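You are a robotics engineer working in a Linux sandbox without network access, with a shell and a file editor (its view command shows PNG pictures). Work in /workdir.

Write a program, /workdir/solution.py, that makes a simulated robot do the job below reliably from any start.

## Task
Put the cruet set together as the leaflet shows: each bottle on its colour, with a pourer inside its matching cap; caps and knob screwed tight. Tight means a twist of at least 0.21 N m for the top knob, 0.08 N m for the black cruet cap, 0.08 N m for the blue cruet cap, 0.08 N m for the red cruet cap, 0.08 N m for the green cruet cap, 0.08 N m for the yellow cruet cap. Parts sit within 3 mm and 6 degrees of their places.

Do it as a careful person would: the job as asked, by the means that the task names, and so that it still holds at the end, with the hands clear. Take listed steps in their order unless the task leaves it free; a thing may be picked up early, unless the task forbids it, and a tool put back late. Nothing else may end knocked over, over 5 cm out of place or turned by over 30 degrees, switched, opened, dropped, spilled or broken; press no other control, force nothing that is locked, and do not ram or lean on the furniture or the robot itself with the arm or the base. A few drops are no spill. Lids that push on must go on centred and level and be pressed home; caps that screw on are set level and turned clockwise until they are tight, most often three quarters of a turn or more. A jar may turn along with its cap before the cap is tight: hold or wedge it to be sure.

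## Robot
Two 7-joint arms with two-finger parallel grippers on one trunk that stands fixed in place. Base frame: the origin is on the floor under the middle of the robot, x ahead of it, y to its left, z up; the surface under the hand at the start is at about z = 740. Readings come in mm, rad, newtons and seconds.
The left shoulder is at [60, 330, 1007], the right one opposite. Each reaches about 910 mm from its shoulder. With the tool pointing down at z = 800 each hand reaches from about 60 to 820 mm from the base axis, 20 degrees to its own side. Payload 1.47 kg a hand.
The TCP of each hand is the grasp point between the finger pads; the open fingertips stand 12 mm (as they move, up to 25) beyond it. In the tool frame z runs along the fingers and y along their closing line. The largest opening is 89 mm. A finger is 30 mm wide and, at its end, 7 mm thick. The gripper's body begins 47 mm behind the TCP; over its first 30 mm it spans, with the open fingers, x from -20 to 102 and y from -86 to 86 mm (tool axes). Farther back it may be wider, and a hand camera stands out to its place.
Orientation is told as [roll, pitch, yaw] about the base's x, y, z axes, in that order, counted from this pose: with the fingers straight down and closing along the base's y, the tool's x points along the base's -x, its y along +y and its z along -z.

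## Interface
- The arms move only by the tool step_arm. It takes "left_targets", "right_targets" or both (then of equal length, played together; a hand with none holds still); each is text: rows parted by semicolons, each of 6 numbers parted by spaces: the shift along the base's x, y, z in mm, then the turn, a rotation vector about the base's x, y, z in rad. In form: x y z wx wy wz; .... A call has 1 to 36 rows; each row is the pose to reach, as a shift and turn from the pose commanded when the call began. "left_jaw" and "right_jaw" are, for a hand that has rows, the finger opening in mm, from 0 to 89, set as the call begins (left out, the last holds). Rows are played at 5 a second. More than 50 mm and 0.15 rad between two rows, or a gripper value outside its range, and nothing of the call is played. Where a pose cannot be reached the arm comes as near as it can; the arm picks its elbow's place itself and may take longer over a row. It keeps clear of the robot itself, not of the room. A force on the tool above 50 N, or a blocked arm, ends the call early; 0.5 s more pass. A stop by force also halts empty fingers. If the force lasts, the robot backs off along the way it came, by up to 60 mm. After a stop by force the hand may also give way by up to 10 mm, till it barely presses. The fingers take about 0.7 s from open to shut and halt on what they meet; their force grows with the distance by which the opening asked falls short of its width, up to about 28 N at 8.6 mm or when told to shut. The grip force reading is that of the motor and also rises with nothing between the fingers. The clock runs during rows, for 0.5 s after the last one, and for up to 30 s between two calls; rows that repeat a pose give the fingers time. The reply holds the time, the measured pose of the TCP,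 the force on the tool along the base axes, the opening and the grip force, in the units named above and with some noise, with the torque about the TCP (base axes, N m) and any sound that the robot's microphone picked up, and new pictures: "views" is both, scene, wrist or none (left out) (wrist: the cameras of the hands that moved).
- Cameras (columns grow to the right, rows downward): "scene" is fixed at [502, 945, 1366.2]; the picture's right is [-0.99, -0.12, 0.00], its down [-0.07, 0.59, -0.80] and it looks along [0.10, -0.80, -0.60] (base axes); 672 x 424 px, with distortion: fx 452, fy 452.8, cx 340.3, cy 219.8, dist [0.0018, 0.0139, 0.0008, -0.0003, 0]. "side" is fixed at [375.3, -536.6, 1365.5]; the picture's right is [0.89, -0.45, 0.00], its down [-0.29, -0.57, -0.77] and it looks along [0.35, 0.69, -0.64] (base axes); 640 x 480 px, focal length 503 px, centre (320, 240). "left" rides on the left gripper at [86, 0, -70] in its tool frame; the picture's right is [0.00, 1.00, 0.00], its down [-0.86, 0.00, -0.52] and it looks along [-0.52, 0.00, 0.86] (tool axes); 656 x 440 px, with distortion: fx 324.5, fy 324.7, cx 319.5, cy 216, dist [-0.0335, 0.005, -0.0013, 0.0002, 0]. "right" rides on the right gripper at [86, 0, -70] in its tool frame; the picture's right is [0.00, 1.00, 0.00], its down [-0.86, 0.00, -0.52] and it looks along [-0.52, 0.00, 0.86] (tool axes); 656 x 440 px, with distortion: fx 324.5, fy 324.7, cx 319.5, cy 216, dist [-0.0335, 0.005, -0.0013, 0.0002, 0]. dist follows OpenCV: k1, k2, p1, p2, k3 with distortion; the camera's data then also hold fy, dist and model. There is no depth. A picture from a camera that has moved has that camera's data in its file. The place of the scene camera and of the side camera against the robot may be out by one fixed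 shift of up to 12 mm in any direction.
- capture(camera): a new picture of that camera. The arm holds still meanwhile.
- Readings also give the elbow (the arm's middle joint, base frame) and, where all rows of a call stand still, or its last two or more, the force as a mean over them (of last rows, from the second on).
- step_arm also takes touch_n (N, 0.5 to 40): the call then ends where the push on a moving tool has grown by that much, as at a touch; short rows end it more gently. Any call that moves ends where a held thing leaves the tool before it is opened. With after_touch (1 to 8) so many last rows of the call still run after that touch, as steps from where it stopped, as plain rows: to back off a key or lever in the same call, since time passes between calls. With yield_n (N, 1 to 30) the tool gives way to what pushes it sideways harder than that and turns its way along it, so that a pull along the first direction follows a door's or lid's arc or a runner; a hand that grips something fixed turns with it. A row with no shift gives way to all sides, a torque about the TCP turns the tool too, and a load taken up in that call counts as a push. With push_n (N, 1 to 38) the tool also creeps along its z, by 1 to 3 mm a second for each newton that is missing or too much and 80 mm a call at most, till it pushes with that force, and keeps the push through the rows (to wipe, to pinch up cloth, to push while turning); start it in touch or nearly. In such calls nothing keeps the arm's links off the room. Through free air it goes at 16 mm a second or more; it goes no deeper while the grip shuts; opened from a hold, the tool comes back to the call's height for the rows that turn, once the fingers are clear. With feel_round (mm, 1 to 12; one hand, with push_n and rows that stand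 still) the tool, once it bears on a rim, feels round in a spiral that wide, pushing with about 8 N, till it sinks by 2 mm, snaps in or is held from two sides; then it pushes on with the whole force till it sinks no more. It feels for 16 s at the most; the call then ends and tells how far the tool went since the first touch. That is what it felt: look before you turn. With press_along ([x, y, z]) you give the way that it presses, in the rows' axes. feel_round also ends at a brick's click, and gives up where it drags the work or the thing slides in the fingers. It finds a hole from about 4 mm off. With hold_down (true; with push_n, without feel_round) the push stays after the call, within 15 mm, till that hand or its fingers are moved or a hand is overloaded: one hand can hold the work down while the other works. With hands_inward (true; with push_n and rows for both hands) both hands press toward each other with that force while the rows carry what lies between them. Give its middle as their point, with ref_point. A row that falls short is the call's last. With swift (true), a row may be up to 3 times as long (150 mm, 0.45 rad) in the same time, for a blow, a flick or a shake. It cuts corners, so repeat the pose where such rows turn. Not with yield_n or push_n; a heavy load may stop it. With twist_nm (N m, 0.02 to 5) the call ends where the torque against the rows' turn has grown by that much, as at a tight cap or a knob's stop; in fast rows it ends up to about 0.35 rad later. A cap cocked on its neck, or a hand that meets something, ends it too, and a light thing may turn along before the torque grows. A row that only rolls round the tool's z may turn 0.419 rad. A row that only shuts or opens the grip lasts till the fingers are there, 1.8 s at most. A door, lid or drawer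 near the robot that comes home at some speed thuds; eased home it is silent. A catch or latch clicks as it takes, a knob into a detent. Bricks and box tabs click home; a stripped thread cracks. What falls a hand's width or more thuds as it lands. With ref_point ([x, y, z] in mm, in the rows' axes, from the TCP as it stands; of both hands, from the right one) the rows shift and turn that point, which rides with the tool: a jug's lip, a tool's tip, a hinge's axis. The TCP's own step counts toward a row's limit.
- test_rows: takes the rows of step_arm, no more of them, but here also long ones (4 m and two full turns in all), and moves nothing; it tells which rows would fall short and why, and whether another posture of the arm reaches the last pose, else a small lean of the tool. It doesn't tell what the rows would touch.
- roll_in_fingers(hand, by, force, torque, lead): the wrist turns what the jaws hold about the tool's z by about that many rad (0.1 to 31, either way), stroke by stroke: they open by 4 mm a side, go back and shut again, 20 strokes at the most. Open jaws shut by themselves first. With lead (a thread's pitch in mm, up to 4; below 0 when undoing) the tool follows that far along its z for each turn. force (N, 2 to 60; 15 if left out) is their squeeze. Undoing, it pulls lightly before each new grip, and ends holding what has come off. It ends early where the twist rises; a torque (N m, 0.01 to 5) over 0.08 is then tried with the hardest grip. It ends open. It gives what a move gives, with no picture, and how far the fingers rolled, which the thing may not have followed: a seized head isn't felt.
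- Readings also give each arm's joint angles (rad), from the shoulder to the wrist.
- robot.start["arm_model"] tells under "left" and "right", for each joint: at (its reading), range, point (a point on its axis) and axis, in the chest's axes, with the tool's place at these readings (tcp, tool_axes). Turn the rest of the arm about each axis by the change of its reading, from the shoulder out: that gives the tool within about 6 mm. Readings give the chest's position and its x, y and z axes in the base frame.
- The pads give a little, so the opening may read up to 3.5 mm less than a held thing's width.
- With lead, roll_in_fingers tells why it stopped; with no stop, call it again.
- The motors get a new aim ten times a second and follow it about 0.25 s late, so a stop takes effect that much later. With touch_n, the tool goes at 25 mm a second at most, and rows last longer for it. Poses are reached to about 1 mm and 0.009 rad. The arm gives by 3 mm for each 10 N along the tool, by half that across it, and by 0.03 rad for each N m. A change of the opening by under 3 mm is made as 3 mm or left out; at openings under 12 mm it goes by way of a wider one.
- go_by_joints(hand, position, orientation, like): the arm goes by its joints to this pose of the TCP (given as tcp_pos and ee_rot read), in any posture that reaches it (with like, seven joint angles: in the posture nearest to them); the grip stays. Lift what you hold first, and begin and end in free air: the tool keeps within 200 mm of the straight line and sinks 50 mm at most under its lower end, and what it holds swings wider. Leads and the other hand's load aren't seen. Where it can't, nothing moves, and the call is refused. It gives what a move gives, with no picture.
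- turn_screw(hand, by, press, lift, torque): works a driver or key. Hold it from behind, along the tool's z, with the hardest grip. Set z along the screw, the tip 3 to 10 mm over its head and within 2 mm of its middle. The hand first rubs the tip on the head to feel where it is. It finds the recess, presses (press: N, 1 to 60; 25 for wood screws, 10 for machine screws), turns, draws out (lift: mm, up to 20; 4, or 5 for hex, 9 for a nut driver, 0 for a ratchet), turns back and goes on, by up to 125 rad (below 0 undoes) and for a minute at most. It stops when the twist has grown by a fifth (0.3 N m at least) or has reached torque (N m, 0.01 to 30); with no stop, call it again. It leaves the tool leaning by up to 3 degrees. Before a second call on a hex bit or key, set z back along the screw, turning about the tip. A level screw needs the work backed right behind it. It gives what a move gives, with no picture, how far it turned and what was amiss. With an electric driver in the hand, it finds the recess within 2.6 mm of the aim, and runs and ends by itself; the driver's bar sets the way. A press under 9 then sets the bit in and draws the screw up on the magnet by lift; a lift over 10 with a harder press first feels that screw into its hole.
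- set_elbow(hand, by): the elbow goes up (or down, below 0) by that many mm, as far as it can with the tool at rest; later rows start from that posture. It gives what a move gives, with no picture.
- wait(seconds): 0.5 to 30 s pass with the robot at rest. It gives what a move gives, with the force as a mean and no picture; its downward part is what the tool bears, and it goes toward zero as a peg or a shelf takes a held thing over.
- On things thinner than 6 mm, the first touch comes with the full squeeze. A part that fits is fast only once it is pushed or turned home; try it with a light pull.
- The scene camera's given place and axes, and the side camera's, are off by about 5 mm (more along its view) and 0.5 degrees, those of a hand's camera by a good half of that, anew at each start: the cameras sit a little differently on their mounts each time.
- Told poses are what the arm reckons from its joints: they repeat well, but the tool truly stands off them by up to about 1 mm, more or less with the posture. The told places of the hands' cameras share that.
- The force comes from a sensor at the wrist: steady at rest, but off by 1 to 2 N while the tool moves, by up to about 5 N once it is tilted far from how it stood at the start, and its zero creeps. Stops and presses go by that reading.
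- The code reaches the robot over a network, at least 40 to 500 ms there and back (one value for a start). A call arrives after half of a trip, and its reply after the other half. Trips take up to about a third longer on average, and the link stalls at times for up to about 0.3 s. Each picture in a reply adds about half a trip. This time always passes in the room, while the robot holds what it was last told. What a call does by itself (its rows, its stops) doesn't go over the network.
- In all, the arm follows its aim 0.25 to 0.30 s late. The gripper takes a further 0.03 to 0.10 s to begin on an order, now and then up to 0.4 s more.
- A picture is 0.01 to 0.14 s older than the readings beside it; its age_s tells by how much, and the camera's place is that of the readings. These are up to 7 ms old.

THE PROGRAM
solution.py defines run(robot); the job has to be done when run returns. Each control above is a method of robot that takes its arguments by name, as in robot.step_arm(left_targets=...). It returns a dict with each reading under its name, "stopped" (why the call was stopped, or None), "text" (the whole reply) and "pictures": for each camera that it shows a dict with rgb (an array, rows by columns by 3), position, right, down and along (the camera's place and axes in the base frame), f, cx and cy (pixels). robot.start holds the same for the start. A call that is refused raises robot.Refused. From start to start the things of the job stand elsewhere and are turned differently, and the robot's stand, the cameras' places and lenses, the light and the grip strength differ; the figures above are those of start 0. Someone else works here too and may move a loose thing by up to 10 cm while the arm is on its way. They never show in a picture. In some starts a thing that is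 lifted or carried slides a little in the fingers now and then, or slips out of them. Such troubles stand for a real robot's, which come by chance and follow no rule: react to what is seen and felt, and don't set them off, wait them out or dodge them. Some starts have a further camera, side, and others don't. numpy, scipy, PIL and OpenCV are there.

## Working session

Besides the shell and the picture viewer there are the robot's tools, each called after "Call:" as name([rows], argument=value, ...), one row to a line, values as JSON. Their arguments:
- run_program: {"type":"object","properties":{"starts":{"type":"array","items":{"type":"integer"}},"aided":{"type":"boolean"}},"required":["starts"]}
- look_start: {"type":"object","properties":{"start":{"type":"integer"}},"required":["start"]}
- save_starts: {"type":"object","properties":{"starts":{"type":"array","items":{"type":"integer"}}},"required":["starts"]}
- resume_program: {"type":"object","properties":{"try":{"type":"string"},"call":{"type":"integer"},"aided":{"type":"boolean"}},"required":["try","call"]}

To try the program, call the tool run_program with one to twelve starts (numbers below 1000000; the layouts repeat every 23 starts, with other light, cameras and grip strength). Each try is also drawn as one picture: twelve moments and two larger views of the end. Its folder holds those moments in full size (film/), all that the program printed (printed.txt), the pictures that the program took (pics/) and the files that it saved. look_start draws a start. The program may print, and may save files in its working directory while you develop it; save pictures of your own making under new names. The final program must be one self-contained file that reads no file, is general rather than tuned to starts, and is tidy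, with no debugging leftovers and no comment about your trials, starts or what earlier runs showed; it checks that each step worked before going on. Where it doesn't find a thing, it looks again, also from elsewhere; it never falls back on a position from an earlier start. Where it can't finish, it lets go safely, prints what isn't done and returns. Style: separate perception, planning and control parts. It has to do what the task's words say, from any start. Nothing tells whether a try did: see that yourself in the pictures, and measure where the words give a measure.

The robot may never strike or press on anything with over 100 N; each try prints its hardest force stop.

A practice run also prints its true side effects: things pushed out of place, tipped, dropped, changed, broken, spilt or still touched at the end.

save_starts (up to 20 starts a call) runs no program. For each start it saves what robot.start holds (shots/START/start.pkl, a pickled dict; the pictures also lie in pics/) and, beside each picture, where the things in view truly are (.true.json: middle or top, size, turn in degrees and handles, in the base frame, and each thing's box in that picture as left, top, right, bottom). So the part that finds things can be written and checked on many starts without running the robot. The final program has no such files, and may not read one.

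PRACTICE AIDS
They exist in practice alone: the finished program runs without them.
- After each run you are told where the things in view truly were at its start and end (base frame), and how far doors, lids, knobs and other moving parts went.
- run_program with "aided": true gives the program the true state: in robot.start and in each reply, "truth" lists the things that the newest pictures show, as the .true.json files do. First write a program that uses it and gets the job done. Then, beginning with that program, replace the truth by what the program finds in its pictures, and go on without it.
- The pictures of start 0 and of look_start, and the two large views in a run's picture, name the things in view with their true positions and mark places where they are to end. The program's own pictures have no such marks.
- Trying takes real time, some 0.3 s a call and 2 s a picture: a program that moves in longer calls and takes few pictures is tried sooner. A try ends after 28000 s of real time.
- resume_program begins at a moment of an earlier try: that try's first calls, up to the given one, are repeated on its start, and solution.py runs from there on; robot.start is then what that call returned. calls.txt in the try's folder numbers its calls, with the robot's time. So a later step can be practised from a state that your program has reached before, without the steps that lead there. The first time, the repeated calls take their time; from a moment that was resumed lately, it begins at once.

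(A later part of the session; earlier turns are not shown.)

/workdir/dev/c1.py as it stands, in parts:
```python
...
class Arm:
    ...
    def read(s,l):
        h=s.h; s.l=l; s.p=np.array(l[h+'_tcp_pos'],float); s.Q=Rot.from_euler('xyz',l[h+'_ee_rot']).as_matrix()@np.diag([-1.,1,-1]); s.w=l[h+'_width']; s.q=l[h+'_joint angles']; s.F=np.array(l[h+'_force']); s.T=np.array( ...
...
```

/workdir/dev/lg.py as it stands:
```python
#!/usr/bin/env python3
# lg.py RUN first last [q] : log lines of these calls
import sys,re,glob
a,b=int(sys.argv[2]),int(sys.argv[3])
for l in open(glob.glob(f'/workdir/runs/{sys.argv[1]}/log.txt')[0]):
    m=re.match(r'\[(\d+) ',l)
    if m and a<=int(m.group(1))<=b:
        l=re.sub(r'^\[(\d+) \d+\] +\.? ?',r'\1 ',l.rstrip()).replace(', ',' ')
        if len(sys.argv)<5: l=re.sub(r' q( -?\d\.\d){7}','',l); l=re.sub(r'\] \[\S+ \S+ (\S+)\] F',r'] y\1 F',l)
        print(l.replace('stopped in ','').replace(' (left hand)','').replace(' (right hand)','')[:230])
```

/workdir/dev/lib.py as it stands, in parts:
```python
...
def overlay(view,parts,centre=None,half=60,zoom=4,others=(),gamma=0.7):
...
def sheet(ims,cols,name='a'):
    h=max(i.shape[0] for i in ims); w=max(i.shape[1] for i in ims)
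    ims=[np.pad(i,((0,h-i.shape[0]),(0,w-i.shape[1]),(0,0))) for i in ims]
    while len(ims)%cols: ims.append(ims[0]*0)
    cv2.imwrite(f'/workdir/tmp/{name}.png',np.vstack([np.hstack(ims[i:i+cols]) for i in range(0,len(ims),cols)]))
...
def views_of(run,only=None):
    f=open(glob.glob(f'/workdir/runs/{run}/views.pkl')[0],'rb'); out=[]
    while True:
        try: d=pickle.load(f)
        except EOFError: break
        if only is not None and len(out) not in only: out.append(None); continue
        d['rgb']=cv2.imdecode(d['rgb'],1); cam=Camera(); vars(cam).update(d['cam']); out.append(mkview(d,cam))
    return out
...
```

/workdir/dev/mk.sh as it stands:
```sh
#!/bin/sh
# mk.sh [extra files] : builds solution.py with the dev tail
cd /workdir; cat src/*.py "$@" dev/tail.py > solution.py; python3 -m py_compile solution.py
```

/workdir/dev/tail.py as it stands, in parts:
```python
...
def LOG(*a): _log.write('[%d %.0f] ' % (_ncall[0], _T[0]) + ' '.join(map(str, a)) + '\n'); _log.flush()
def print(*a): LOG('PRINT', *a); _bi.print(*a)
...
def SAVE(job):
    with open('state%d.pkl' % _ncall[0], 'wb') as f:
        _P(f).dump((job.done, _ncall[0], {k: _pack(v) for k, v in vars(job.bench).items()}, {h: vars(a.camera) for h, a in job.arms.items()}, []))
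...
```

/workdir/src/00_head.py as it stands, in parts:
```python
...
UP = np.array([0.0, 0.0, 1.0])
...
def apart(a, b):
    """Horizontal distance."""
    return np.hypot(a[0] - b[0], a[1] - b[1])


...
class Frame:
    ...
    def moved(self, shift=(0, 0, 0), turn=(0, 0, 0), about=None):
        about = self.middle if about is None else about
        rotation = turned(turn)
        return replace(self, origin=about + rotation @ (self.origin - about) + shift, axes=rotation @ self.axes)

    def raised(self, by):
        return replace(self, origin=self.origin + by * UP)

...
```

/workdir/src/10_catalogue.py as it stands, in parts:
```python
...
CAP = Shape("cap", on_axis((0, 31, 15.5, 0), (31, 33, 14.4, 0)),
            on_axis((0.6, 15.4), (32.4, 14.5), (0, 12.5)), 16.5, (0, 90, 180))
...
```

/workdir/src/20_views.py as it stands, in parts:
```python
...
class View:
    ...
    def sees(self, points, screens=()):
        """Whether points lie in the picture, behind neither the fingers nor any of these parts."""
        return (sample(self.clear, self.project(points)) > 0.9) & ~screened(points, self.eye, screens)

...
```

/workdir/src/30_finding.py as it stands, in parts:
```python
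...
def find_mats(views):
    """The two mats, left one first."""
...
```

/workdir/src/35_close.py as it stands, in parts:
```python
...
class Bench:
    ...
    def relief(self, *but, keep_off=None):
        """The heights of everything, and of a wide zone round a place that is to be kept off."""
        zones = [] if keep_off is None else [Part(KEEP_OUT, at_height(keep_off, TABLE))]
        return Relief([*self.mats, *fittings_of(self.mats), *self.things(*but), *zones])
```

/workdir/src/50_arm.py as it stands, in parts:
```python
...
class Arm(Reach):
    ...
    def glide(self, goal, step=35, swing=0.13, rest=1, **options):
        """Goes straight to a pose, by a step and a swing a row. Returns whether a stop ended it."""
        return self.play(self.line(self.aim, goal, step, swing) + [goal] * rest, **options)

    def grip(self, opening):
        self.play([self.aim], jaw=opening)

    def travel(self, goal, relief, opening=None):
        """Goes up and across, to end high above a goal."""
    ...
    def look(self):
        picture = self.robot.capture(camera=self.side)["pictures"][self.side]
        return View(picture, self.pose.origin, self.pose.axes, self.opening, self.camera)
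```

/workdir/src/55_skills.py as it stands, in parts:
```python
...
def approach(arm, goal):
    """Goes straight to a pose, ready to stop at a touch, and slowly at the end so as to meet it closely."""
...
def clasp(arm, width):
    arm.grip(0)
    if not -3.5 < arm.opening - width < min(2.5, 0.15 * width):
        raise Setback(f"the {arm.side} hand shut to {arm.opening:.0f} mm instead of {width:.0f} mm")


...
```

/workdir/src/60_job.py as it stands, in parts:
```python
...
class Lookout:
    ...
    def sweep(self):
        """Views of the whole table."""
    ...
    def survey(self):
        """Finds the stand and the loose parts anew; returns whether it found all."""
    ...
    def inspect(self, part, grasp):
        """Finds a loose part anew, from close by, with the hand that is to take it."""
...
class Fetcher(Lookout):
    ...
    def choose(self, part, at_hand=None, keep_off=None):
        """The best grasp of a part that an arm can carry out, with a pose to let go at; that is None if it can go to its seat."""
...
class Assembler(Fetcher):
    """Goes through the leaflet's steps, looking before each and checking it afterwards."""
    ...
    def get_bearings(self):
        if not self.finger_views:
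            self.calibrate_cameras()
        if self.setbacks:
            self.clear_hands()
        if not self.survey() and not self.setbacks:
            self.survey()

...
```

Call:
run_program(starts=[70,73,74,75,78,79,80,71], aided=true)

```text
start 70: the program ran to its end; ended at 2666 s after 1145 calls; force stops 0; side effects: none; picture: runs/026_start70/film.png
truly, at the start (base frame, mm): cruet stand middle [609.0, 264.0, 815.0], turned -88.0 degrees; short sleeve middle [547.0, 625.0, 758.0], turned -65.0 degrees; long sleeve middle [477.0, 590.0, 783.0], turned -110.0 degrees; ring guard middle [649.0, 495.0, 760.0], turned -90.0 degrees; black banded cruet middle [497.0, -22.0, 798.0], turned -99.0 degrees; pourer middle [528.0, -86.0, 763.0], turned 171.0 degrees; blue banded cruet middle [533.0, 174.0, 761.0], turned -157.0 degrees; pourer middle [571.0, 32.0, 763.0], turned -5.0 degrees; red banded cruet middle [739.0, 116.0, 798.0], turned 103.0 degrees; pourer middle [683.0, -118.0, 763.0], turned -179.0 degrees; green banded cruet middle [731.0, -19.0, 798.0], turned 73.0 degrees; pourer middle [429.0, 36.0, 750.0], turned 99.0 degrees; yellow banded cruet middle [641.0, 79.0, 798.0], turned 145.0 degrees; pourer middle [596.0, -21.0, 763.0], turned -54.0 degrees; top knob middle [510.0, 425.0, 763.0], turned 90.0 degrees; black cruet cap middle [555.0, -133.0, 766.0], turned 90.0 degrees
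truly, at the end (base frame, mm): cruet stand middle [403.0, 294.0, 815.0], turned -67.0 degrees; short sleeve middle [403.0, 294.0, 774.0], turned -78.0 degrees; long sleeve middle [403.0, 294.0, 845.0], turned -126.0 degrees; ring guard middle [399.0, 292.0, 802.0], turned -67.0 degrees; black banded cruet middle [351.0, 270.0, 804.0], turned -70.0 degrees; pourer middle [459.0, 280.0, 855.0], turned -168.0 degrees; blue banded cruet middle [409.0, 236.0, 804.0], turned 45.0 degrees; pourer middle [409.0, 235.0, 855.0], turned 34.0 degrees; red banded cruet middle [459.0, 281.0, 804.0], turned 101.0 degrees; pourer middle [365.0, 336.0, 855.0], turned -133.0 degrees; green banded cruet middle [433.0, 344.0, 804.0], turned 142.0 degrees; pourer middle [351.0, 270.0, 855.0], turned 148.0 degrees; yellow banded cruet middle [365.0, 337.0, 804.0], turned 149.0 degrees; pourer middle [433.0, 344.0, 855.0], turned 3.0 degrees; top knob middle [403.0, 294.0, 891.0], turned 75.0 degrees; black cruet cap middle [351.0, 270.0, 857.0], turned 134.0 degrees
Setback on trying to fit the green bottle: the green bottle slipped
The cruet set is assembled.

start 73: the program ran to its end; ended at 2605 s after 1166 calls; force stops 0; side effects: none; picture: runs/026_start73/film.png
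truly, at the start (base frame, mm): cruet stand middle [591.0, 159.0, 815.0], turned -85.0 degrees; short sleeve middle [629.0, 529.0, 749.0], turned 178.0 degrees; long sleeve middle [581.0, 524.0, 773.0], turned -65.0 degrees; ring guard middle [649.0, 395.0, 760.0], turned -90.0 degrees; black banded cruet middle [665.0, -86.0, 798.0], turned -88.0 degrees; pourer middle [742.0, -210.0, 763.0], turned 177.0 degrees; blue banded cruet middle [554.0, 14.0, 798.0], turned 10.0 degrees; pourer middle [708.0, -147.0, 763.0], turned -51.0 degrees; red banded cruet middle [745.0, 103.0, 788.0], turned -92.0 degrees; pourer middle [458.0, -137.0, 753.0], turned -173.0 degrees; green banded cruet middle [511.0, -94.0, 798.0], turned 101.0 degrees; pourer middle [653.0, -148.0, 763.0], turned -155.0 degrees; yellow banded cruet middle [644.0, 1.0, 798.0], turned 49.0 degrees; pourer middle [590.0, -107.0, 763.0], turned -4.0 degrees; top knob middle [510.0, 325.0, 763.0], turned 90.0 degrees; black cruet cap middle [438.0, -73.0, 755.0], turned -78.0 degrees
truly, at the end (base frame, mm): cruet stand middle [406.0, 152.0, 815.0], turned -67.0 degrees; short sleeve middle [406.0, 152.0, 774.0], turned -135.0 degrees; long sleeve middle [447.0, 344.0, 749.0], turned 2.0 degrees; ring guard middle [403.0, 156.0, 802.0], turned -139.0 degrees; black banded cruet middle [355.0, 129.0, 804.0], turned -57.0 degrees; pourer middle [355.0, 129.0, 855.0], turned -151.0 degrees; blue banded cruet middle [412.0, 94.0, 804.0], turned -16.0 degrees; red banded cruet middle [464.0, 139.0, 804.0], turned -74.0 degrees; pourer middle [412.0, 95.0, 855.0], turned -166.0 degrees; green banded cruet middle [436.0, 203.0, 804.0], turned 154.0 degrees; pourer middle [436.0, 203.0, 855.0], turned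 -59.0 degrees; yellow banded cruet middle [367.0, 196.0, 804.0], turned 25.0 degrees; top knob middle [406.0, 152.0, 891.0], turned 84.0 degrees; black cruet cap middle [355.0, 129.0, 857.0], turned 149.0 degrees; blue cruet cap middle [412.0, 94.0, 857.0], turned 124.0 degrees; red cruet cap middle [464.0, 139.0, 856.0], turned -122.0 degrees
Setback on trying to make ready for the short sleeve: the stand slipped
Setback on trying to fit the long sleeve: the long sleeve slipped
The cruet set is assembled.

start 74: the program ran to its end; ended at 2109 s after 991 calls; force stops 0; side effects: none; picture: runs/026_start74/film.png
truly, at the start (base frame, mm): cruet stand middle [608.0, 261.0, 815.0], turned -5.0 degrees; short sleeve middle [505.0, 508.0, 768.0], turned -41.0 degrees; long sleeve middle [569.0, 635.0, 773.0], turned -96.0 degrees; ring guard middle [634.0, 493.0, 760.0], turned 90.0 degrees; black banded cruet middle [665.0, 5.0, 798.0], turned -90.0 degrees; pourer middle [617.0, 19.0, 763.0], turned -128.0 degrees; blue banded cruet middle [553.0, 99.0, 798.0], turned -156.0 degrees; pourer middle [487.0, 31.0, 763.0], turned 155.0 degrees; red banded cruet middle [701.0, 101.0, 798.0], turned -54.0 degrees; pourer middle [723.0, 30.0, 763.0], turned -27.0 degrees; green banded cruet middle [565.0, 5.0, 798.0], turned -90.0 degrees; pourer middle [573.0, -76.0, 763.0], turned -26.0 degrees; yellow banded cruet middle [629.0, 105.0, 798.0], turned 174.0 degrees; pourer middle [761.0, 36.0, 763.0], turned -2.0 degrees; top knob middle [510.0, 425.0, 763.0], turned 90.0 degrees; black cruet cap middle [519.0, -100.0, 766.0], turned -172.0 degrees
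truly, at the end (base frame, mm): cruet stand middle [404.0, 253.0, 815.0], turned 5.0 degrees; short sleeve middle [405.0, 254.0, 774.0], turned -99.0 degrees; long sleeve middle [404.0, 253.0, 845.0], turned -118.0 degrees; ring guard middle [410.0, 252.0, 802.0], turned 77.0 degrees; black banded cruet middle [410.0, 196.0, 804.0], turned -100.0 degrees; pourer middle [435.0, 303.0, 855.0], turned -80.0 degrees; blue banded cruet middle [462.0, 239.0, 804.0], turned -146.0 degrees; pourer middle [462.0, 239.0, 855.0], turned 179.0 degrees; red banded cruet middle [436.0, 303.0, 804.0], turned -13.0 degrees; pourer middle [352.0, 232.0, 855.0], turned -5.0 degrees; green banded cruet middle [368.0, 297.0, 804.0], turned -131.0 degrees; pourer middle [367.0, 297.0, 855.0], turned -48.0 degrees; yellow banded cruet middle [352.0, 231.0, 804.0], turned -173.0 degrees; pourer middle [409.0, 196.0, 855.0], turned -23.0 degrees; top knob middle [404.0, 253.0, 891.0], turned 57.0 degrees; black cruet cap middle [410.0, 196.0, 856.0], turned -163.0 degrees
The cruet set is assembled.

start 75: the program ran to its end; ended at 2621 s after 1138 calls; force stops 0; side effects: none; picture: runs/026_start75/film.png
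truly, at the start (base frame, mm): cruet stand middle [572.0, 102.0, 815.0], turned 75.0 degrees; short sleeve middle [672.0, 304.0, 768.0], turned 103.0 degrees; long sleeve middle [557.0, 378.0, 783.0], turned -97.0 degrees; ring guard middle [687.0, 455.0, 760.0], turned 70.0 degrees; black banded cruet middle [686.0, -132.0, 798.0], turned 130.0 degrees; pourer middle [768.0, -142.0, 763.0], turned 173.0 degrees; blue banded cruet middle [565.0, -70.0, 798.0], turned -90.0 degrees; pourer middle [584.0, -237.0, 763.0], turned -121.0 degrees; red banded cruet middle [779.0, 96.0, 788.0], turned 59.0 degrees; pourer middle [538.0, -167.0, 763.0], turned 106.0 degrees; green banded cruet middle [615.0, -145.0, 798.0], turned -90.0 degrees; pourer middle [704.0, -210.0, 763.0], turned 178.0 degrees; yellow banded cruet middle [695.0, -56.0, 798.0], turned -155.0 degrees; pourer middle [792.0, -190.0, 763.0], turned -9.0 degrees; top knob middle [560.0, 275.0, 763.0], turned 90.0 degrees; black cruet cap middle [646.0, -200.0, 766.0], turned -62.0 degrees
truly, at the end (base frame, mm): cruet stand middle [427.0, 101.0, 815.0], turned 149.0 degrees; short sleeve middle [426.0, 101.0, 774.0], turned 163.0 degrees; long sleeve middle [427.0, 101.0, 845.0], turned -30.0 degrees; ring guard middle [432.0, 100.0, 802.0], turned 77.0 degrees; black banded cruet middle [458.0, 151.0, 804.0], turned 174.0 degrees; pourer middle [484.0, 88.0, 855.0], turned -108.0 degrees; blue banded cruet middle [390.0, 145.0, 804.0], turned 46.0 degrees; pourer middle [373.0, 79.0, 855.0], turned -9.0 degrees; red banded cruet middle [373.0, 78.0, 804.0], turned 108.0 degrees; pourer middle [390.0, 145.0, 855.0], turned -116.0 degrees; green banded cruet middle [432.0, 45.0, 804.0], turned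 -1.0 degrees; pourer middle [431.0, 45.0, 855.0], turned -87.0 degrees; yellow banded cruet middle [484.0, 88.0, 804.0], turned -114.0 degrees; pourer middle [458.0, 151.0, 855.0], turned 37.0 degrees; top knob middle [427.0, 101.0, 891.0], turned 141.0 degrees; black cruet cap middle [458.0, 151.0, 856.0], turned -18.0 degrees
The cruet set is assembled.

start 78: the program ran to its end; ended at 2558 s after 1149 calls; force stops 0; side effects: none; picture: runs/026_start78/film.png
truly, at the start (base frame, mm): cruet stand middle [635.0, 200.0, 815.0], turned -90.0 degrees; short sleeve middle [632.0, 472.0, 768.0], turned -58.0 degrees; long sleeve middle [661.0, 575.0, 773.0], turned 168.0 degrees; ring guard middle [744.0, 445.0, 760.0], turned 93.0 degrees; black banded cruet middle [715.0, -45.0, 798.0], turned -90.0 degrees; pourer middle [552.0, -75.0, 763.0], turned -23.0 degrees; blue banded cruet middle [565.0, 30.0, 798.0], turned -90.0 degrees; pourer middle [579.0, -19.0, 763.0], turned -60.0 degrees; red banded cruet middle [778.0, 137.0, 760.0], turned -178.0 degrees; pourer middle [525.0, -33.0, 763.0], turned 24.0 degrees; green banded cruet middle [803.0, -45.0, 798.0], turned -24.0 degrees; pourer middle [626.0, -117.0, 763.0], turned -89.0 degrees; yellow banded cruet middle [658.0, 57.0, 798.0], turned -133.0 degrees; pourer middle [634.0, -79.0, 763.0], turned 7.0 degrees; top knob middle [600.0, 362.0, 763.0], turned -157.0 degrees; black cruet cap middle [658.0, -25.0, 766.0], turned 128.0 degrees
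truly, at the end (base frame, mm): cruet stand middle [425.0, 201.0, 815.0], turned -67.0 degrees; short sleeve middle [425.0, 201.0, 774.0], turned -74.0 degrees; long sleeve middle [425.0, 201.0, 845.0], turned 142.0 degrees; ring guard middle [431.0, 199.0, 802.0], turned 76.0 degrees; black banded cruet middle [371.0, 178.0, 804.0], turned -58.0 degrees; pourer middle [456.0, 252.0, 855.0], turned -14.0 degrees; blue banded cruet middle [430.0, 143.0, 804.0], turned -8.0 degrees; pourer middle [483.0, 187.0, 855.0], turned -54.0 degrees; red banded cruet middle [483.0, 187.0, 804.0], turned -50.0 degrees; pourer middle [430.0, 143.0, 855.0], turned 109.0 degrees; green banded cruet middle [456.0, 251.0, 804.0], turned 30.0 degrees; pourer middle [371.0, 178.0, 855.0], turned -42.0 degrees; yellow banded cruet middle [388.0, 245.0, 804.0], turned -133.0 degrees; pourer middle [389.0, 245.0, 855.0], turned 30.0 degrees; top knob middle [425.0, 201.0, 891.0], turned -166.0 degrees; black cruet cap middle [371.0, 178.0, 857.0], turned 165.0 degrees
The cruet set is assembled.

start 79: the program ran to its end; ended at 1596 s after 817 calls; force stops 0; side effects: none; picture: runs/026_start79/film.png
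truly, at the start (base frame, mm): cruet stand middle [586.0, 315.0, 815.0], turned -91.0 degrees; short sleeve middle [482.0, 680.0, 758.0], turned -138.0 degrees; long sleeve middle [473.0, 557.0, 783.0], turned -119.0 degrees; ring guard middle [648.0, 655.0, 760.0], turned 73.0 degrees; black banded cruet middle [690.0, -54.0, 798.0], turned 122.0 degrees; pourer middle [724.0, 26.0, 763.0], turned -105.0 degrees; blue banded cruet middle [515.0, 130.0, 798.0], turned -90.0 degrees; pourer middle [468.0, 83.0, 763.0], turned 176.0 degrees; red banded cruet middle [751.0, 191.0, 788.0], turned -69.0 degrees; pourer middle [475.0, -3.0, 763.0], turned 176.0 degrees; green banded cruet middle [540.0, 60.0, 798.0], turned -159.0 degrees; pourer middle [779.0, 53.0, 751.0], turned -74.0 degrees; yellow banded cruet middle [615.0, 130.0, 798.0], turned -90.0 degrees; pourer middle [673.0, 4.0, 763.0], turned 104.0 degrees; top knob middle [631.0, 463.0, 763.0], turned -124.0 degrees; black cruet cap middle [666.0, 96.0, 766.0], turned -93.0 degrees
truly, at the end (base frame, mm): cruet stand middle [415.0, 366.0, 815.0], turned -85.0 degrees; short sleeve middle [415.0, 366.0, 774.0], turned 179.0 degrees; long sleeve middle [416.0, 366.0, 845.0], turned -139.0 degrees; ring guard middle [420.0, 363.0, 802.0], turned 59.0 degrees; black banded cruet middle [358.0, 362.0, 804.0], turned -170.0 degrees; pourer middle [392.0, 419.0, 855.0], turned -102.0 degrees; blue banded cruet middle [401.0, 310.0, 804.0], turned -23.0 degrees; pourer middle [400.0, 310.0, 855.0], turned -108.0 degrees; red banded cruet middle [465.0, 338.0, 804.0], turned -61.0 degrees; pourer middle [465.0, 338.0, 855.0], turned -148.0 degrees; green banded cruet middle [460.0, 404.0, 804.0], turned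 -118.0 degrees; pourer middle [358.0, 362.0, 855.0], turned -145.0 degrees; yellow banded cruet middle [392.0, 419.0, 804.0], turned -104.0 degrees; pourer middle [460.0, 403.0, 855.0], turned 144.0 degrees; top knob middle [415.0, 366.0, 891.0], turned -153.0 degrees; black cruet cap middle [530.0, 100.0, 775.0], turned 155.0 degrees
Setback on trying to fit the blue cap: the blue cap slipped
Setback on trying to fit the blue cap: the blue cap was not found
Setback on trying to fit the blue cap: the blue cap was not found
Setback on trying to fit the blue cap: the blue cap was not found
Setback on trying to fit the blue cap: the blue cap was not found
Setback on trying to fit the blue cap: the blue cap was not found
Not done: fit the blue cap; fit the red cap; fit the green cap; fit the yellow cap; fit the black cap; tighten the red cap; tighten the green cap; tighten the yellow cap; tighten the black cap; tighten the blue cap.

start 80: the program ran to its end; ended at 2486 s after 1079 calls; force stops 0; side effects: none; picture: runs/026_start80/film.png
truly, at the start (base frame, mm): cruet stand middle [707.0, 108.0, 815.0], turned 170.0 degrees; short sleeve middle [675.0, 455.0, 768.0], turned 112.0 degrees; long sleeve middle [576.0, 440.0, 783.0], turned 74.0 degrees; ring guard middle [699.0, 345.0, 760.0], turned -90.0 degrees; black banded cruet middle [715.0, -145.0, 798.0], turned -90.0 degrees; pourer middle [811.0, -237.0, 763.0], turned 19.0 degrees; blue banded cruet middle [601.0, -63.0, 798.0], turned -145.0 degrees; pourer middle [704.0, -237.0, 763.0], turned 149.0 degrees; red banded cruet middle [753.0, -53.0, 798.0], turned 89.0 degrees; pourer middle [665.0, -220.0, 763.0], turned -90.0 degrees; green banded cruet middle [530.0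, -287.0, 798.0], turned -21.0 degrees; pourer middle [658.0, -152.0, 763.0], turned 39.0 degrees; yellow banded cruet middle [665.0, -70.0, 798.0], turned -90.0 degrees; pourer middle [538.0, -175.0, 763.0], turned -144.0 degrees; top knob middle [560.0, 275.0, 763.0], turned 90.0 degrees; black cruet cap middle [754.0, -231.0, 766.0], turned 83.0 degrees
truly, at the end (base frame, mm): cruet stand middle [428.0, 101.0, 815.0], turned -138.0 degrees; short sleeve middle [429.0, 102.0, 774.0], turned 129.0 degrees; long sleeve middle [428.0, 101.0, 845.0], turned 99.0 degrees; ring guard middle [423.0, 100.0, 802.0], turned -66.0 degrees; black banded cruet middle [390.0, 145.0, 804.0], turned -51.0 degrees; pourer middle [390.0, 145.0, 855.0], turned 75.0 degrees; blue banded cruet middle [374.0, 77.0, 804.0], turned -125.0 degrees; pourer middle [458.0, 153.0, 855.0], turned -128.0 degrees; red banded cruet middle [434.0, 44.0, 804.0], turned 169.0 degrees; pourer middle [485.0, 89.0, 855.0], turned -34.0 degrees; green banded cruet middle [485.0, 89.0, 804.0], turned 60.0 degrees; pourer middle [434.0, 43.0, 855.0], turned 113.0 degrees; yellow banded cruet middle [458.0, 153.0, 804.0], turned -21.0 degrees; pourer middle [374.0, 77.0, 855.0], turned -116.0 degrees; top knob middle [428.0, 101.0, 891.0], turned 108.0 degrees; black cruet cap middle [390.0, 145.0, 857.0], turned 139.0 degrees
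The cruet set is assembled.

start 71: the program ran to its end; ended at 2292 s after 1125 calls; force stops 0; side effects: none; picture: runs/026_start71/film.png
truly, at the start (base frame, mm): cruet stand middle [593.0, 252.0, 815.0], turned -93.0 degrees; short sleeve middle [455.0, 640.0, 758.0], turned -13.0 degrees; long sleeve middle [534.0, 625.0, 773.0], turned 49.0 degrees; ring guard middle [667.0, 568.0, 760.0], turned 180.0 degrees; black banded cruet middle [665.0, 5.0, 798.0], turned -90.0 degrees; pourer middle [805.0, -3.0, 750.0], turned -69.0 degrees; blue banded cruet middle [542.0, 76.0, 798.0], turned 77.0 degrees; pourer middle [434.0, -30.0, 750.0], turned 146.0 degrees; red banded cruet middle [739.0, 191.0, 788.0], turned -148.0 degrees; pourer middle [636.0, -48.0, 763.0], turned -34.0 degrees; green banded cruet middle [565.0, 5.0, 798.0], turned -90.0 degrees; pourer middle [722.0, -19.0, 763.0], turned -59.0 degrees; yellow banded cruet middle [624.0, 108.0, 798.0], turned -58.0 degrees; pourer middle [710.0, -67.0, 763.0], turned 92.0 degrees; top knob middle [510.0, 425.0, 763.0], turned 90.0 degrees; black cruet cap middle [441.0, -135.0, 755.0], turned 96.0 degrees
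truly, at the end (base frame, mm): cruet stand middle [416.0, 244.0, 815.0], turned -67.0 degrees; short sleeve middle [416.0, 244.0, 774.0], turned -34.0 degrees; long sleeve middle [416.0, 244.0, 845.0], turned 45.0 degrees; ring guard middle [420.0, 249.0, 802.0], turned 148.0 degrees; black banded cruet middle [363.0, 221.0, 804.0], turned -94.0 degrees; pourer middle [363.0, 221.0, 855.0], turned 177.0 degrees; blue banded cruet middle [422.0, 187.0, 804.0], turned 31.0 degrees; pourer middle [378.0, 288.0, 855.0], turned 124.0 degrees; red banded cruet middle [473.0, 231.0, 804.0], turned -132.0 degrees; pourer middle [421.0, 187.0, 855.0], turned 27.0 degrees; green banded cruet middle [447.0, 295.0, 804.0], turned -39.0 degrees; pourer middle [473.0, 230.0, 855.0], turned -20.0 degrees; yellow banded cruet middle [378.0, 288.0, 804.0], turned -89.0 degrees; pourer middle [447.0, 295.0, 855.0], turned 104.0 degrees; top knob middle [416.0, 244.0, 891.0], turned 80.0 degrees; black cruet cap middle [363.0, 221.0, 857.0], turned 134.0 degrees
Setback on trying to fit the pourer: the left hand shut to 0 mm instead of 11 mm
The cruet set is assembled.
```

```bash
cd /workdir; python3 dev/sm.py '026*' | cut -c1-800; grep -h "CHECK" runs/02[236]*/log.txt | awk '{k=$4; v=$NF; a[k]=a[k]" "v} END{for(k in a) print k, a[k]}'; grep -B3 -A1 "CHECK long" runs/026_start73/log.txt | cut -c1-200
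```

```text
026_start70 S19/19 |81 guard h G-2.6 G-0.2 |113 long h C(0.3 0.2 0.8 0.27) |134 knob h P6.00 |171 Tknob B0.31 G-0.3 |243 blueB I(4 t90 0.77) L I(3 t90 0.76) R I(4 t0 0.72) |347 greenB R !!360 green bottle slipped S13/13 |388 greenB P-4.20 R e |439 yellowB e |468 blackB e |616 P I(1 t108 0.47) L I(1 t73 0.42) R |678 blueC I(0 t90 0.76) R I(1 t90 0.78) R |797 greenC h P3.80 |833 yellowC e h P3.40 |911 TredC A0.81 A-0.00 B0.15 |947 TgreenC A1.26 A-0.00 B0.01 B0.03 B0.02 B0.03 B0.14 |1001 TyellowC A1.26 A-0.01 B0.02 B0.02 B0.00 B0.00 B0.14 |1073 TblackC A1.25 A-0.00 B0.14 |1107 TblueC A1.26 A-0.00 B0.14 !!1145 The cruet set is assembled. END 1145 2666 cpu 200

026_start71 S19/19 |58 short h 77 thud |80 guard e h G-0.9 |126 knob h P5.80 |161 Tknob B0.31 G-1.0 |463 P L !!474 left hand shut to 0 mm instead of 11 mm S8/8 |501 P P-3.90 L |557 P I(2 t74 0.43) L |601 P I(1 t108 0.45) R I(0 t108 0.36) L I(0 t73 0.46) R |682 blueC R h N(0.5 -0.1 0.42) |897 blackC I(1 t90 0.51) L |955 TredC A0.77 A-0.00 B0.16 |991 TgreenC A1.26 A0.00 B0.14 |1024 TyellowC A1.26 A0.00 B0.14 |1058 TblackC A1.26 A-0.00 B0.14 |1089 TblueC A1.26 A-0.00 B0.14 !!1125 The cruet set is assembled. END 1125 2292 cpu 188

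026_start73 S19/19 !!44 stand slipped S19/19 |93 short I(0 t90 0.66) e L |135 guard h G-10.4 G-1.1 |169 long e 182 thud !!182 long sleeve slipped S17/17 |210 long C(0.1 1.0 1.6 0.17) |212 knob h P5.60 |247 Tknob B0.31 G-0.3 |482 P I(2 t1 0.35) e |662 blueC R e |720 redC I(32 t90 0.79) L |898 blackC I(1 t91 0.54) L I(1 t179 0.61) L I(8 t90 0.71) R |993 TredC A0.94 A0.00 B0.16 |1028 TgreenC A1.26 A-0.01 B0.15 |1061 TyellowC A1.25 A-0.00 B0.15 |1096 TblackC A1.26 A-0.00 B0.14 |1130 TblueC A1.25 A-0.00 B0.15 !!1166 The cruet set is assembled. END 1166 2605 cpu 209

026_start74 S19/19 |81 guard h G-3.4 G0.3 |113 long e |135 knob h P5.30 |170 Tknob B0.44 G0.1 |781 blackC e |823 TblueC A1.01 A0.00 B0.14 |858 TredC A1.26 A0.01 B0.15 |890 TgreenC A1.27 A0.00 B0.15 |923 TyellowC A1.26 A-0.00 B0.14 |956 TblackC A1.26 A-0.00 B0.20 !!991 The cruet set is assembled. END 991 2109 cpu 107

026_start75 S19/19 |81 guard h G-0.2 |128 knob h P5.70 |164 Tknob B0.32 G-0.2 |254 redB I(2 t0 0.32) L |340 yellowB e L |383 blackB e R e |496 P e R |682 redC I(33 t91 0.68) R I(4 t179 0.68) L I(8 t90 0.79) R |778 greenC R h N(-0.4 -0.2 0.44) |835 yellowC I(32 t90 0.79) R I(32 t89 0.78) R |914 blackC R h N(0.2 -0.3 0.41) |971 TyellowC A-0.04 B0.14 |995 TblackC A1.22 A0.00 B0.15 |1031 TblueC A1.26 A-0.00 B0.14 |1063 TredC A1.25 A0.01 B0.14 |1099 TgreenC A1.27 A0.00 B0.14 !!1138 The cruet set is assembled. END 1138 2621 cpu 163

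026_start78 S19/19 |81 guard h G-0.7 |127 knob h P7.40 |157 Tknob B0.16 B0.37 G-0.9 |331 redB I(1 t90 0.75) e L I(6 t90 0.75) R I(3 t0 0.71) |671 blueC R e |844 yellowC R h P2.90 |954 TredC A0.63 A0.00 B0.14 |990 TgreenC A1.26 A0.00 B0.14 |1023 TyellowC A1.26 A-0.00 B0.03 B0.02 B0.02 B-0.01 B0.14 |1078 TblackC A1.26 A0.01 B0.14 |1112 TblueC A1.26 A-0.00 B0.15 !!1149 The cruet set is assembled. END 1149 2558 cpu 132

026_start79 S19/19 |81 guard e h G-7.2 G-0.3 |114 long h C(0.7 0.2 0.5 0.32) |135 knob h P6.20 |172 Tknob B0.39 G-0.4 |530 P I(1 t74 0.46) R I(3 t74 0.38) R |591 blueC !!604 blue cap slipped S3/5 |631 blueC P-3.90 !!646 blue cap was not found S3/5 |673 blueC P-3.70 !!688 blue cap was not found S3/5 |715 blueC P-3.60 !!730 blue cap was not found S3/5 |758 blueC P-4.00 !!773 blue cap was not found S3/5 |800 blueC P-3.70 !!815 blue cap was not found !!817 fit blue cap; fit red cap; fit green cap; fit yellow cap; fit black ca END 817 1596 cpu 182

026_start80 S19/19 |81 guard h G0.0 |106 long h h |135 knob h P5.90 |170 Tknob B0.33 G0.1 |262 redB R e |349 yellowB R e |394 blackB R e |847 blackC e R |906 TgreenC A0.34 A0.00 B0.15 |942 TyellowC A1.26 A0.01 B0.14 |975 TblackC A1.26 A0.00 B0.14 |1008 TblueC A1.26 A0.00 B0.14 |1041 TredC A1.26 A0.01 B0.14 !!1079 The cruet set is assembled. END 1079 2486 cpu 119
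guard  0.79 0.79 0.84 0.82 0.85 0.81 0.15 0.24 0.21 0.84 0.82 0.12 0.15 0.11 0.82 0.86 0.84 0.83 0.87 0.87 0.86 0.79 0.82 0.82 0.74 0.80 0.87 0.85
red  0.66 0.63 0.06 0.05 0.34 0.76 0.73 0.71 0.72 0.75 0.08 0.39 0.67
yellow  0.62 0.65 0.70 0.73 0.72 0.66 0.75 0.75 0.78 0.67
long  0.52 0.28 0.47 0.40 0.50 0.52 0.42 0.36 0.45 0.42 0.49 0.42 0.34 0.29 0.27 0.38 0.17 0.46 0.35 0.44 0.32 0.43
short  0.44 0.36 0.45 0.46 0.55 0.01 0.03 0.01 0.47 0.47 0.01 0.07 0.01 0.41 0.32 0.44 0.46 0.46 0.41 0.48 0.41 0.39 0.40 0.51 0.43 0.48 0.40 0.45
knob  0.76 0.68 0.74 0.78 0.79 0.73
black  0.67 0.65 0.74 0.72 0.77 0.68 0.78 0.72 0.68 0.68
green  0.63 0.59 0.60 0.75 0.71 0.70 0.72 0.74 0.79 0.69
blue  -0.18 -0.14 -0.26 0.65 -0.20 -0.18 -0.24 -0.16 -0.18 -0.17 0.72 0.12 0.07 0.32 -0.12 -0.24 -0.20 -0.14 -0.23 -0.22 -0.13 -0.22 -0.20 0.73 0.77 0.75 0.71 0.75 0.74 0.71
[211 458]   . l 11 jaw=89 [368.9, 166.6, 945.5] [0.0, -0.002, 2.656] F [-0.1, 0.2, -0.6] T [-0.04, 0.01, 0.01] w 88.8 q 0.1 -0.4 0.3 2.5 0.2 1.1 -0.1 
[212 458]   . view 64
[212 458] STAND stand(400.8,149.8,740.0 t0 h-101.7 s0.70) stand(400.8,149.9,740.0 t0 h-101.8 s0.74)
[212 458] CHECK long sleeve [0.1 1.  1.6] 0.17
[212 458]    TRUTH long sleeve [447.0, 344.0, 749.0] 2.0 90 [737.0, 760.0]
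```

```bash
cd /workdir; grep -B6 -A3 "blue cap slipped" runs/026_start79/log.txt | cut -c1-200; grep SURVEY runs/026_start79/log.txt | tail -2 | cut -c1-400; export OMP_NUM_THREADS=1; cat > tmp/q.py <<'E'
exec(open('dev/lib.py').read())
V=views_of('026_start79',range(125,300))
T=[(i,t['centre'],t['tilt']) for i,v in enumerate(V) if v for t in v.picture['truth'] or [] if 'blue cruet cap' in t['name']]
print(len(V),T[:3],T[-8:])
E
python3 tmp/q.py
```

```text
[599 1195] GRASP left 7.3 43 [555.  -19.5 795.   -0.7   0.   -0. ] final
[600 1198]   . l 9 jaw=43 [555.3, -19.8, 822.4] [0.0, 0.002, 2.489] F [-0.2, 0.2, -0.5] T [-0.06, -0.02, -0.01] w 43.3 q 0.3 0.6 0.4 1.6 -0.3 0.9 0.1 
[601 1200]   . l 6 touch_n=4 [554.7, -19.2, 795.0] [0.0, 0.002, 2.489] F [-0.1, -0.1, -0.1] T [-0.01, -0.01, -0.02] w 43.3 q 0.3 0.7 0.3 1.6 -0.3 0.9 0.1 
[602 1202]   . l 1 jaw=0 [554.8, -19.2, 795.3] [-0.002, 0.002, 2.487] F [-0.2, 0.0, -0.3] T [-0.02, -0.02, -0.04] w 30.3 q 0.3 0.7 0.3 1.6 -0.3 0.9 0.1 
[603 1203]   . l 4  [554.8, -19.5, 819.9] [0.003, 0.0, 2.491] F [0.3, 1.0, -7.2] T [-0.12, 0.12, 0.05] w 30.7 q 0.3 0.6 0.3 1.6 -0.3 0.9 0.1 
[604 1206]   . l 15  [413.5, 173.4, 903.6] [0.002, 0.007, -3.079] F [-0.2, 0.0, -0.1] T [-0.01, 0.0, -0.02] w 0.0 q 0.2 -0.2 0.3 2.4 0.1 0.9 0.4 ['stopped in row 11 (left hand): the held thing left th
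[604 1206] PRINT Setback on trying to fit the blue cap: the blue cap slipped
[605 1207]   . l 1 jaw=8 [413.9, 173.1, 903.4] [0.0, 0.005, -3.079] F [-0.2, -0.1, -0.3] T [0.0, -0.01, -0.01] w 8.1 q 0.2 -0.2 0.3 2.4 0.1 0.9 0.4 
[606 1211]   . l 17  [329.3, 519.6, 969.8] [0.002, -0.002, -2.528] F [-0.3, -0.2, 0.0] T [0.01, -0.02, -0.02] w 8.1 q -0.3 -0.5 -0.3 2.5 -0.1 1.1 0.1 
[607 1214]   . r 9 jaw=89 [411.0, -301.8, 949.1] [-0.005, 0.627, -3.067] F [-0.3, -0.2, -0.2] T [0.05, -0.1, 0.03] w 88.8 q 0.1 -0.8 -0.0 3.0 -0.1 0.3 0.0 
[758 1476] SURVEY stand(415.2,366.2,740.0 t0 h-103.3 s0.64) 5 3 yellow cap(783.1,152.1,755.5 t91 h-157.2 s0.67) green cap(750.0,187.7,754.6 t89 h-129.1 s0.60) black cap(529.5,99.5,750.6 t2 h-0.3 s0.31)
[800 1557] SURVEY stand(415.1,366.1,740.0 t0 h-103.5 s0.60) 5 3 yellow cap(782.8,151.5,755.3 t90 h-158.0 s0.68) green cap(750.0,187.5,755.3 t89 h-129.0 s0.61) red cap(484.4,124.7,765.8 t90 h-149.6 s0.29)
169 [] []
```

View /workdir/runs/026_start79/film.png

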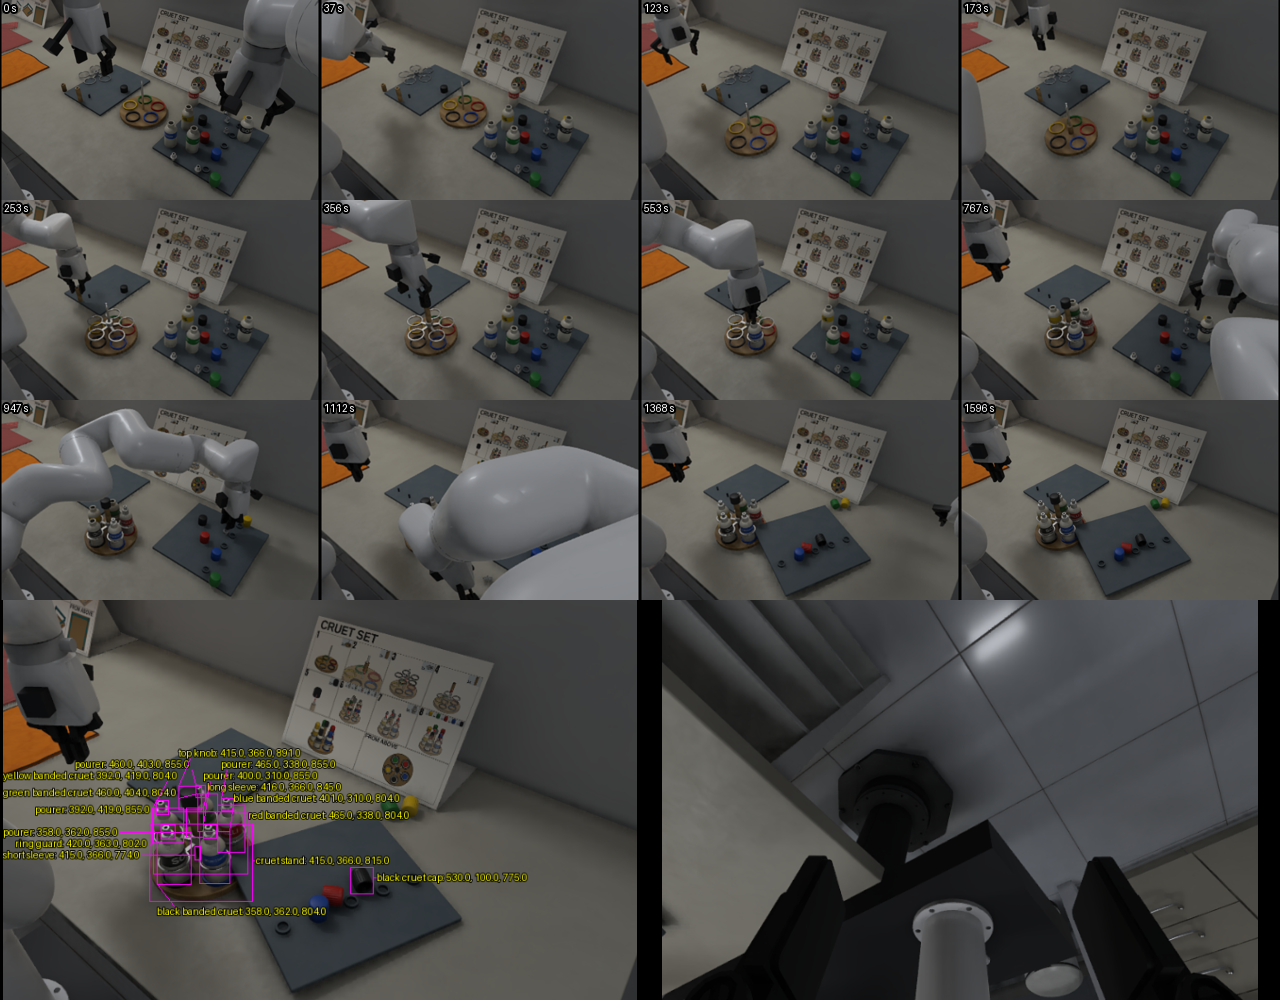

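```bash
cd /workdir; cat > tmp/o1.py <<'E'

def run(robot):
    job = Assembler(robot); job.get_bearings(); b = job.bench
    LOG('MATS', *map(brief, [*job.bench.mats, job.bench.leaflet]))
    part = [p for p in job.bench.loose if p.kind == (CAP, 'blue')][0]
    grasp, _ = job.choose(part)
    part = job.inspect(part, grasp); grasp, _ = job.choose(part); arm = job.arms[grasp.side]
    SAVE(job)
    arm.travel(grasp.pose, b.relief(), grasp.opening); approach(arm, grasp.pose); clasp(arm, 31)
    for i in range(2): arm.glide(arm.aim.raised(1), 1, rest=2)
    arm.look()
    for i in range(6):
        arm.glide(arm.aim.moved(turn=UP * 0.05), swing=.05, rest=1)
    arm.look()
    for i in range(8):
        s = (-1) ** (i + 1)
        arm.glide(arm.aim.moved(UP * (1 if arm.force[2] > -4.5 else 0), UP * 0.6 * s), swing=.06, rest=1)
    arm.look()
    arm.grip(50); arm.glide(arm.aim.raised(100)); arm.look()
    job.survey(); LOG('MATS', *map(brief, find_mats(job.sweep())))
E
dev/mk.sh tmp/o1.py
```

```text
(no output)
```

Call:
run_program(starts=[79], aided=true)

```text
start 79: the program ran to its end; ended at 226 s after 122 calls; force stops 0; side effects: none; picture: runs/027_start79/film.png
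truly, at the start (base frame, mm): cruet stand middle [586.0, 315.0, 815.0], turned -91.0 degrees; short sleeve middle [482.0, 680.0, 758.0], turned -138.0 degrees; long sleeve middle [473.0, 557.0, 783.0], turned -119.0 degrees; ring guard middle [648.0, 655.0, 760.0], turned 73.0 degrees; black banded cruet middle [690.0, -54.0, 798.0], turned 122.0 degrees; pourer middle [724.0, 26.0, 763.0], turned -105.0 degrees; blue banded cruet middle [515.0, 130.0, 798.0], turned -90.0 degrees; pourer middle [468.0, 83.0, 763.0], turned 176.0 degrees; red banded cruet middle [751.0, 191.0, 788.0], turned -69.0 degrees; pourer middle [475.0, -3.0, 763.0], turned 176.0 degrees; green banded cruet middle [540.0, 60.0, 798.0], turned -159.0 degrees; pourer middle [779.0, 53.0, 751.0], turned -74.0 degrees; yellow banded cruet middle [615.0, 130.0, 798.0], turned -90.0 degrees; pourer middle [673.0, 4.0, 763.0], turned 104.0 degrees; top knob middle [631.0, 463.0, 763.0], turned -124.0 degrees; black cruet cap middle [666.0, 96.0, 766.0], turned -93.0 degrees
truly, at the end (base frame, mm): cruet stand middle [492.0, 290.0, 815.0], turned -91.0 degrees; short sleeve middle [482.0, 680.0, 758.0], turned -138.0 degrees; long sleeve middle [473.0, 557.0, 783.0], turned -119.0 degrees; ring guard middle [648.0, 655.0, 760.0], turned 73.0 degrees; black banded cruet middle [688.0, -53.0, 798.0], turned 122.0 degrees; pourer middle [722.0, 27.0, 763.0], turned -105.0 degrees; blue banded cruet middle [513.0, 131.0, 798.0], turned -90.0 degrees; pourer middle [466.0, 84.0, 763.0], turned 176.0 degrees; red banded cruet middle [751.0, 191.0, 788.0], turned -69.0 degrees; pourer middle [473.0, -2.0, 763.0], turned 176.0 degrees; green banded cruet middle [538.0, 61.0, 798.0], turned -159.0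 degrees; pourer middle [778.0, 55.0, 750.0], turned -75.0 degrees; yellow banded cruet middle [613.0, 131.0, 798.0], turned -90.0 degrees; pourer middle [671.0, 5.0, 763.0], turned 104.0 degrees; top knob middle [631.0, 463.0, 763.0], turned -124.0 degrees; black cruet cap middle [664.0, 97.0, 766.0], turned -93.0 degrees
```

```bash
cd /workdir; r=$(ls runs | tail -1); grep -E "MATS|INSPECT" runs/$r/log.txt | cut -c1-220; python3 dev/lg.py $r 44 70 | cut -c1-150
```

```text
[37 48] MATS left mat(614.1,546.4,740.0 t0 h0.0 s0.74) right mat(614.4,26.0,740.0 t0 h0.0 s0.64) leaflet(988.3,315.2,809.5 t60 h-179.9 s0.78)
[43 86] INSPECT blue cap(554.8,-19.3,751.4 t0 h-0.0 s0.91) -> blue cap(555.0,-19.0,750.6 t1 h0.1 s0.82)
[122 226] MATS left mat(614.1,545.8,740.0 t0 h0.1 s0.75) right mat(612.1,26.8,740.0 t0 h-0.1 s0.61)
44 test every row is in reach
45 l 9 jaw=43 [556.1 -18.1 822.7] y2.487 F [0.4 -0.5 -0.6] T [0.06 0.07 -0.01] w 42.9
46 l 6 touch_n=4 [554.8 -18.2 794.3] y2.487 F [0.0 -0.1 -0.1] T [0.02 -0.01 0.0] w 42.9
47 l 1 jaw=0 [555.5 -19.1 795.0] y2.487 F [1.4 -2.4 -0.3] T [-0.02 -0.03 -0.03] w 30.7
48 l 4  [555.4 -19.0 795.0] y2.485 F [3.1 -3.4 -0.3] T [-0.07 -0.04 -0.04] w 30.7
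49 l 4  [555.4 -19.0 795.1] y2.485 F [2.2 -2.4 -1.0] T [-0.07 -0.04 -0.04] w 30.7
50 view 18
51 l 2  [554.9 -18.9 795.5] y2.533 F [0.8 -1.5 -2.1] T [0.01 0.05 -0.07] w 30.3
52 l 3  [554.6 -18.7 795.7] y2.587 F [0.3 -0.7 -3.2] T [0.02 0.08 -0.08] w 30.3
53 l 2  [555.1 -19.1 795.8] y2.63 F [-0.1 0.7 -1.5] T [0.04 0.07 -0.08] w 30.0
54 l 3  [555.3 -19.2 795.9] y2.688 F [1.1 -1.2 -2.8] T [0.03 0.04 -0.02] w 30.3
55 l 2  [555.1 -19.1 796.0] y2.726 F [0.7 -1.0 -3.5] T [0.04 0.02 -0.29] w 30.3
56 l 2  [555.1 -18.8 796.0] y2.778 F [-0.1 -0.2 -3.4] T [0.04 0.0 -0.28] w 30.3
57 view 19
58 l 12  [555.6 -19.3 798.0] y2.19 F [1.1 -2.6 -4.2] T [0.0 -0.04 0.11] w 30.3
59 l 12  [555.1 -18.7 798.8] y2.777 F [0.4 -0.3 -2.4] T [0.0 0.0 -0.25] w 30.3
60 l 12  [555.0 -18.7 799.9] y2.194 F [-0.2 -0.6 -3.4] T [0.03 0.03 0.17] w 30.3
61 l 12  [555.1 -18.4 800.8] y2.775 F [0.2 -0.1 -2.8] T [0.01 0.04 -0.21] w 30.3
62 l 12  [555.0 -18.6 802.2] y2.194 F [-0.2 -0.4 -3.1] T [-0.01 0.07 0.15] w 30.7
63 l 12  [554.8 -18.3 802.6] y2.777 F [0.4 -0.1 -2.8] T [0.05 0.03 -0.26] w 30.3
64 l 12  [555.1 -18.8 803.7] y2.192 F [-0.3 -1.0 -5.8] T [0.05 0.01 0.16] w 30.7
65 l 12  [555.0 -19.2 803.4] y2.778 F [1.0 0.1 -5.9] T [0.05 -0.05 -0.22] w 30.3
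66 view 20
67 l 1 jaw=50 [555.0 -19.4 802.2] y2.782 F [-0.1 0.3 0.1] T [-0.04 -0.02 -0.01] w 50.3
68 l 4  [555.2 -18.5 904.4] y2.78 F [0.1 -0.6 0.2] T [0.09 0.01 -0.01] w 50.3
69 view 21
70 l 24  [330.1 520.4 970.1] y-2.526 F [-0.2 -0.4 -0.1] T [0.05 -0.03 -0.01] w 50.3
```

```bash
cd /workdir; grep SURVEY runs/027_start79/log.txt | grep -o "blue cap([^)]*)"; export OMP_NUM_THREADS=1; cat > tmp/q.py <<'E'
exec(open('dev/lib.py').read())
V=views_of('027_start79')
c=np.array([555,-19,760.])
W=[V[i] for i in (17,18,20,21)]+[v for v in V[22:34] if v.sees(c[None])[0] and apart(v.eye,c)>100][:4]
sheet([overlay(v,[],c,half=90 if i<4 else 40,zoom=1.7 if i<4 else 3.8) for i,v in enumerate(W)],4)
E
python3 tmp/q.py
```

```text
blue cap(554.8,-19.3,751.4 t0 h-0.0 s0.91)
blue cap(552.6,-18.9,752.1 t1 h0.1 s0.91)
```

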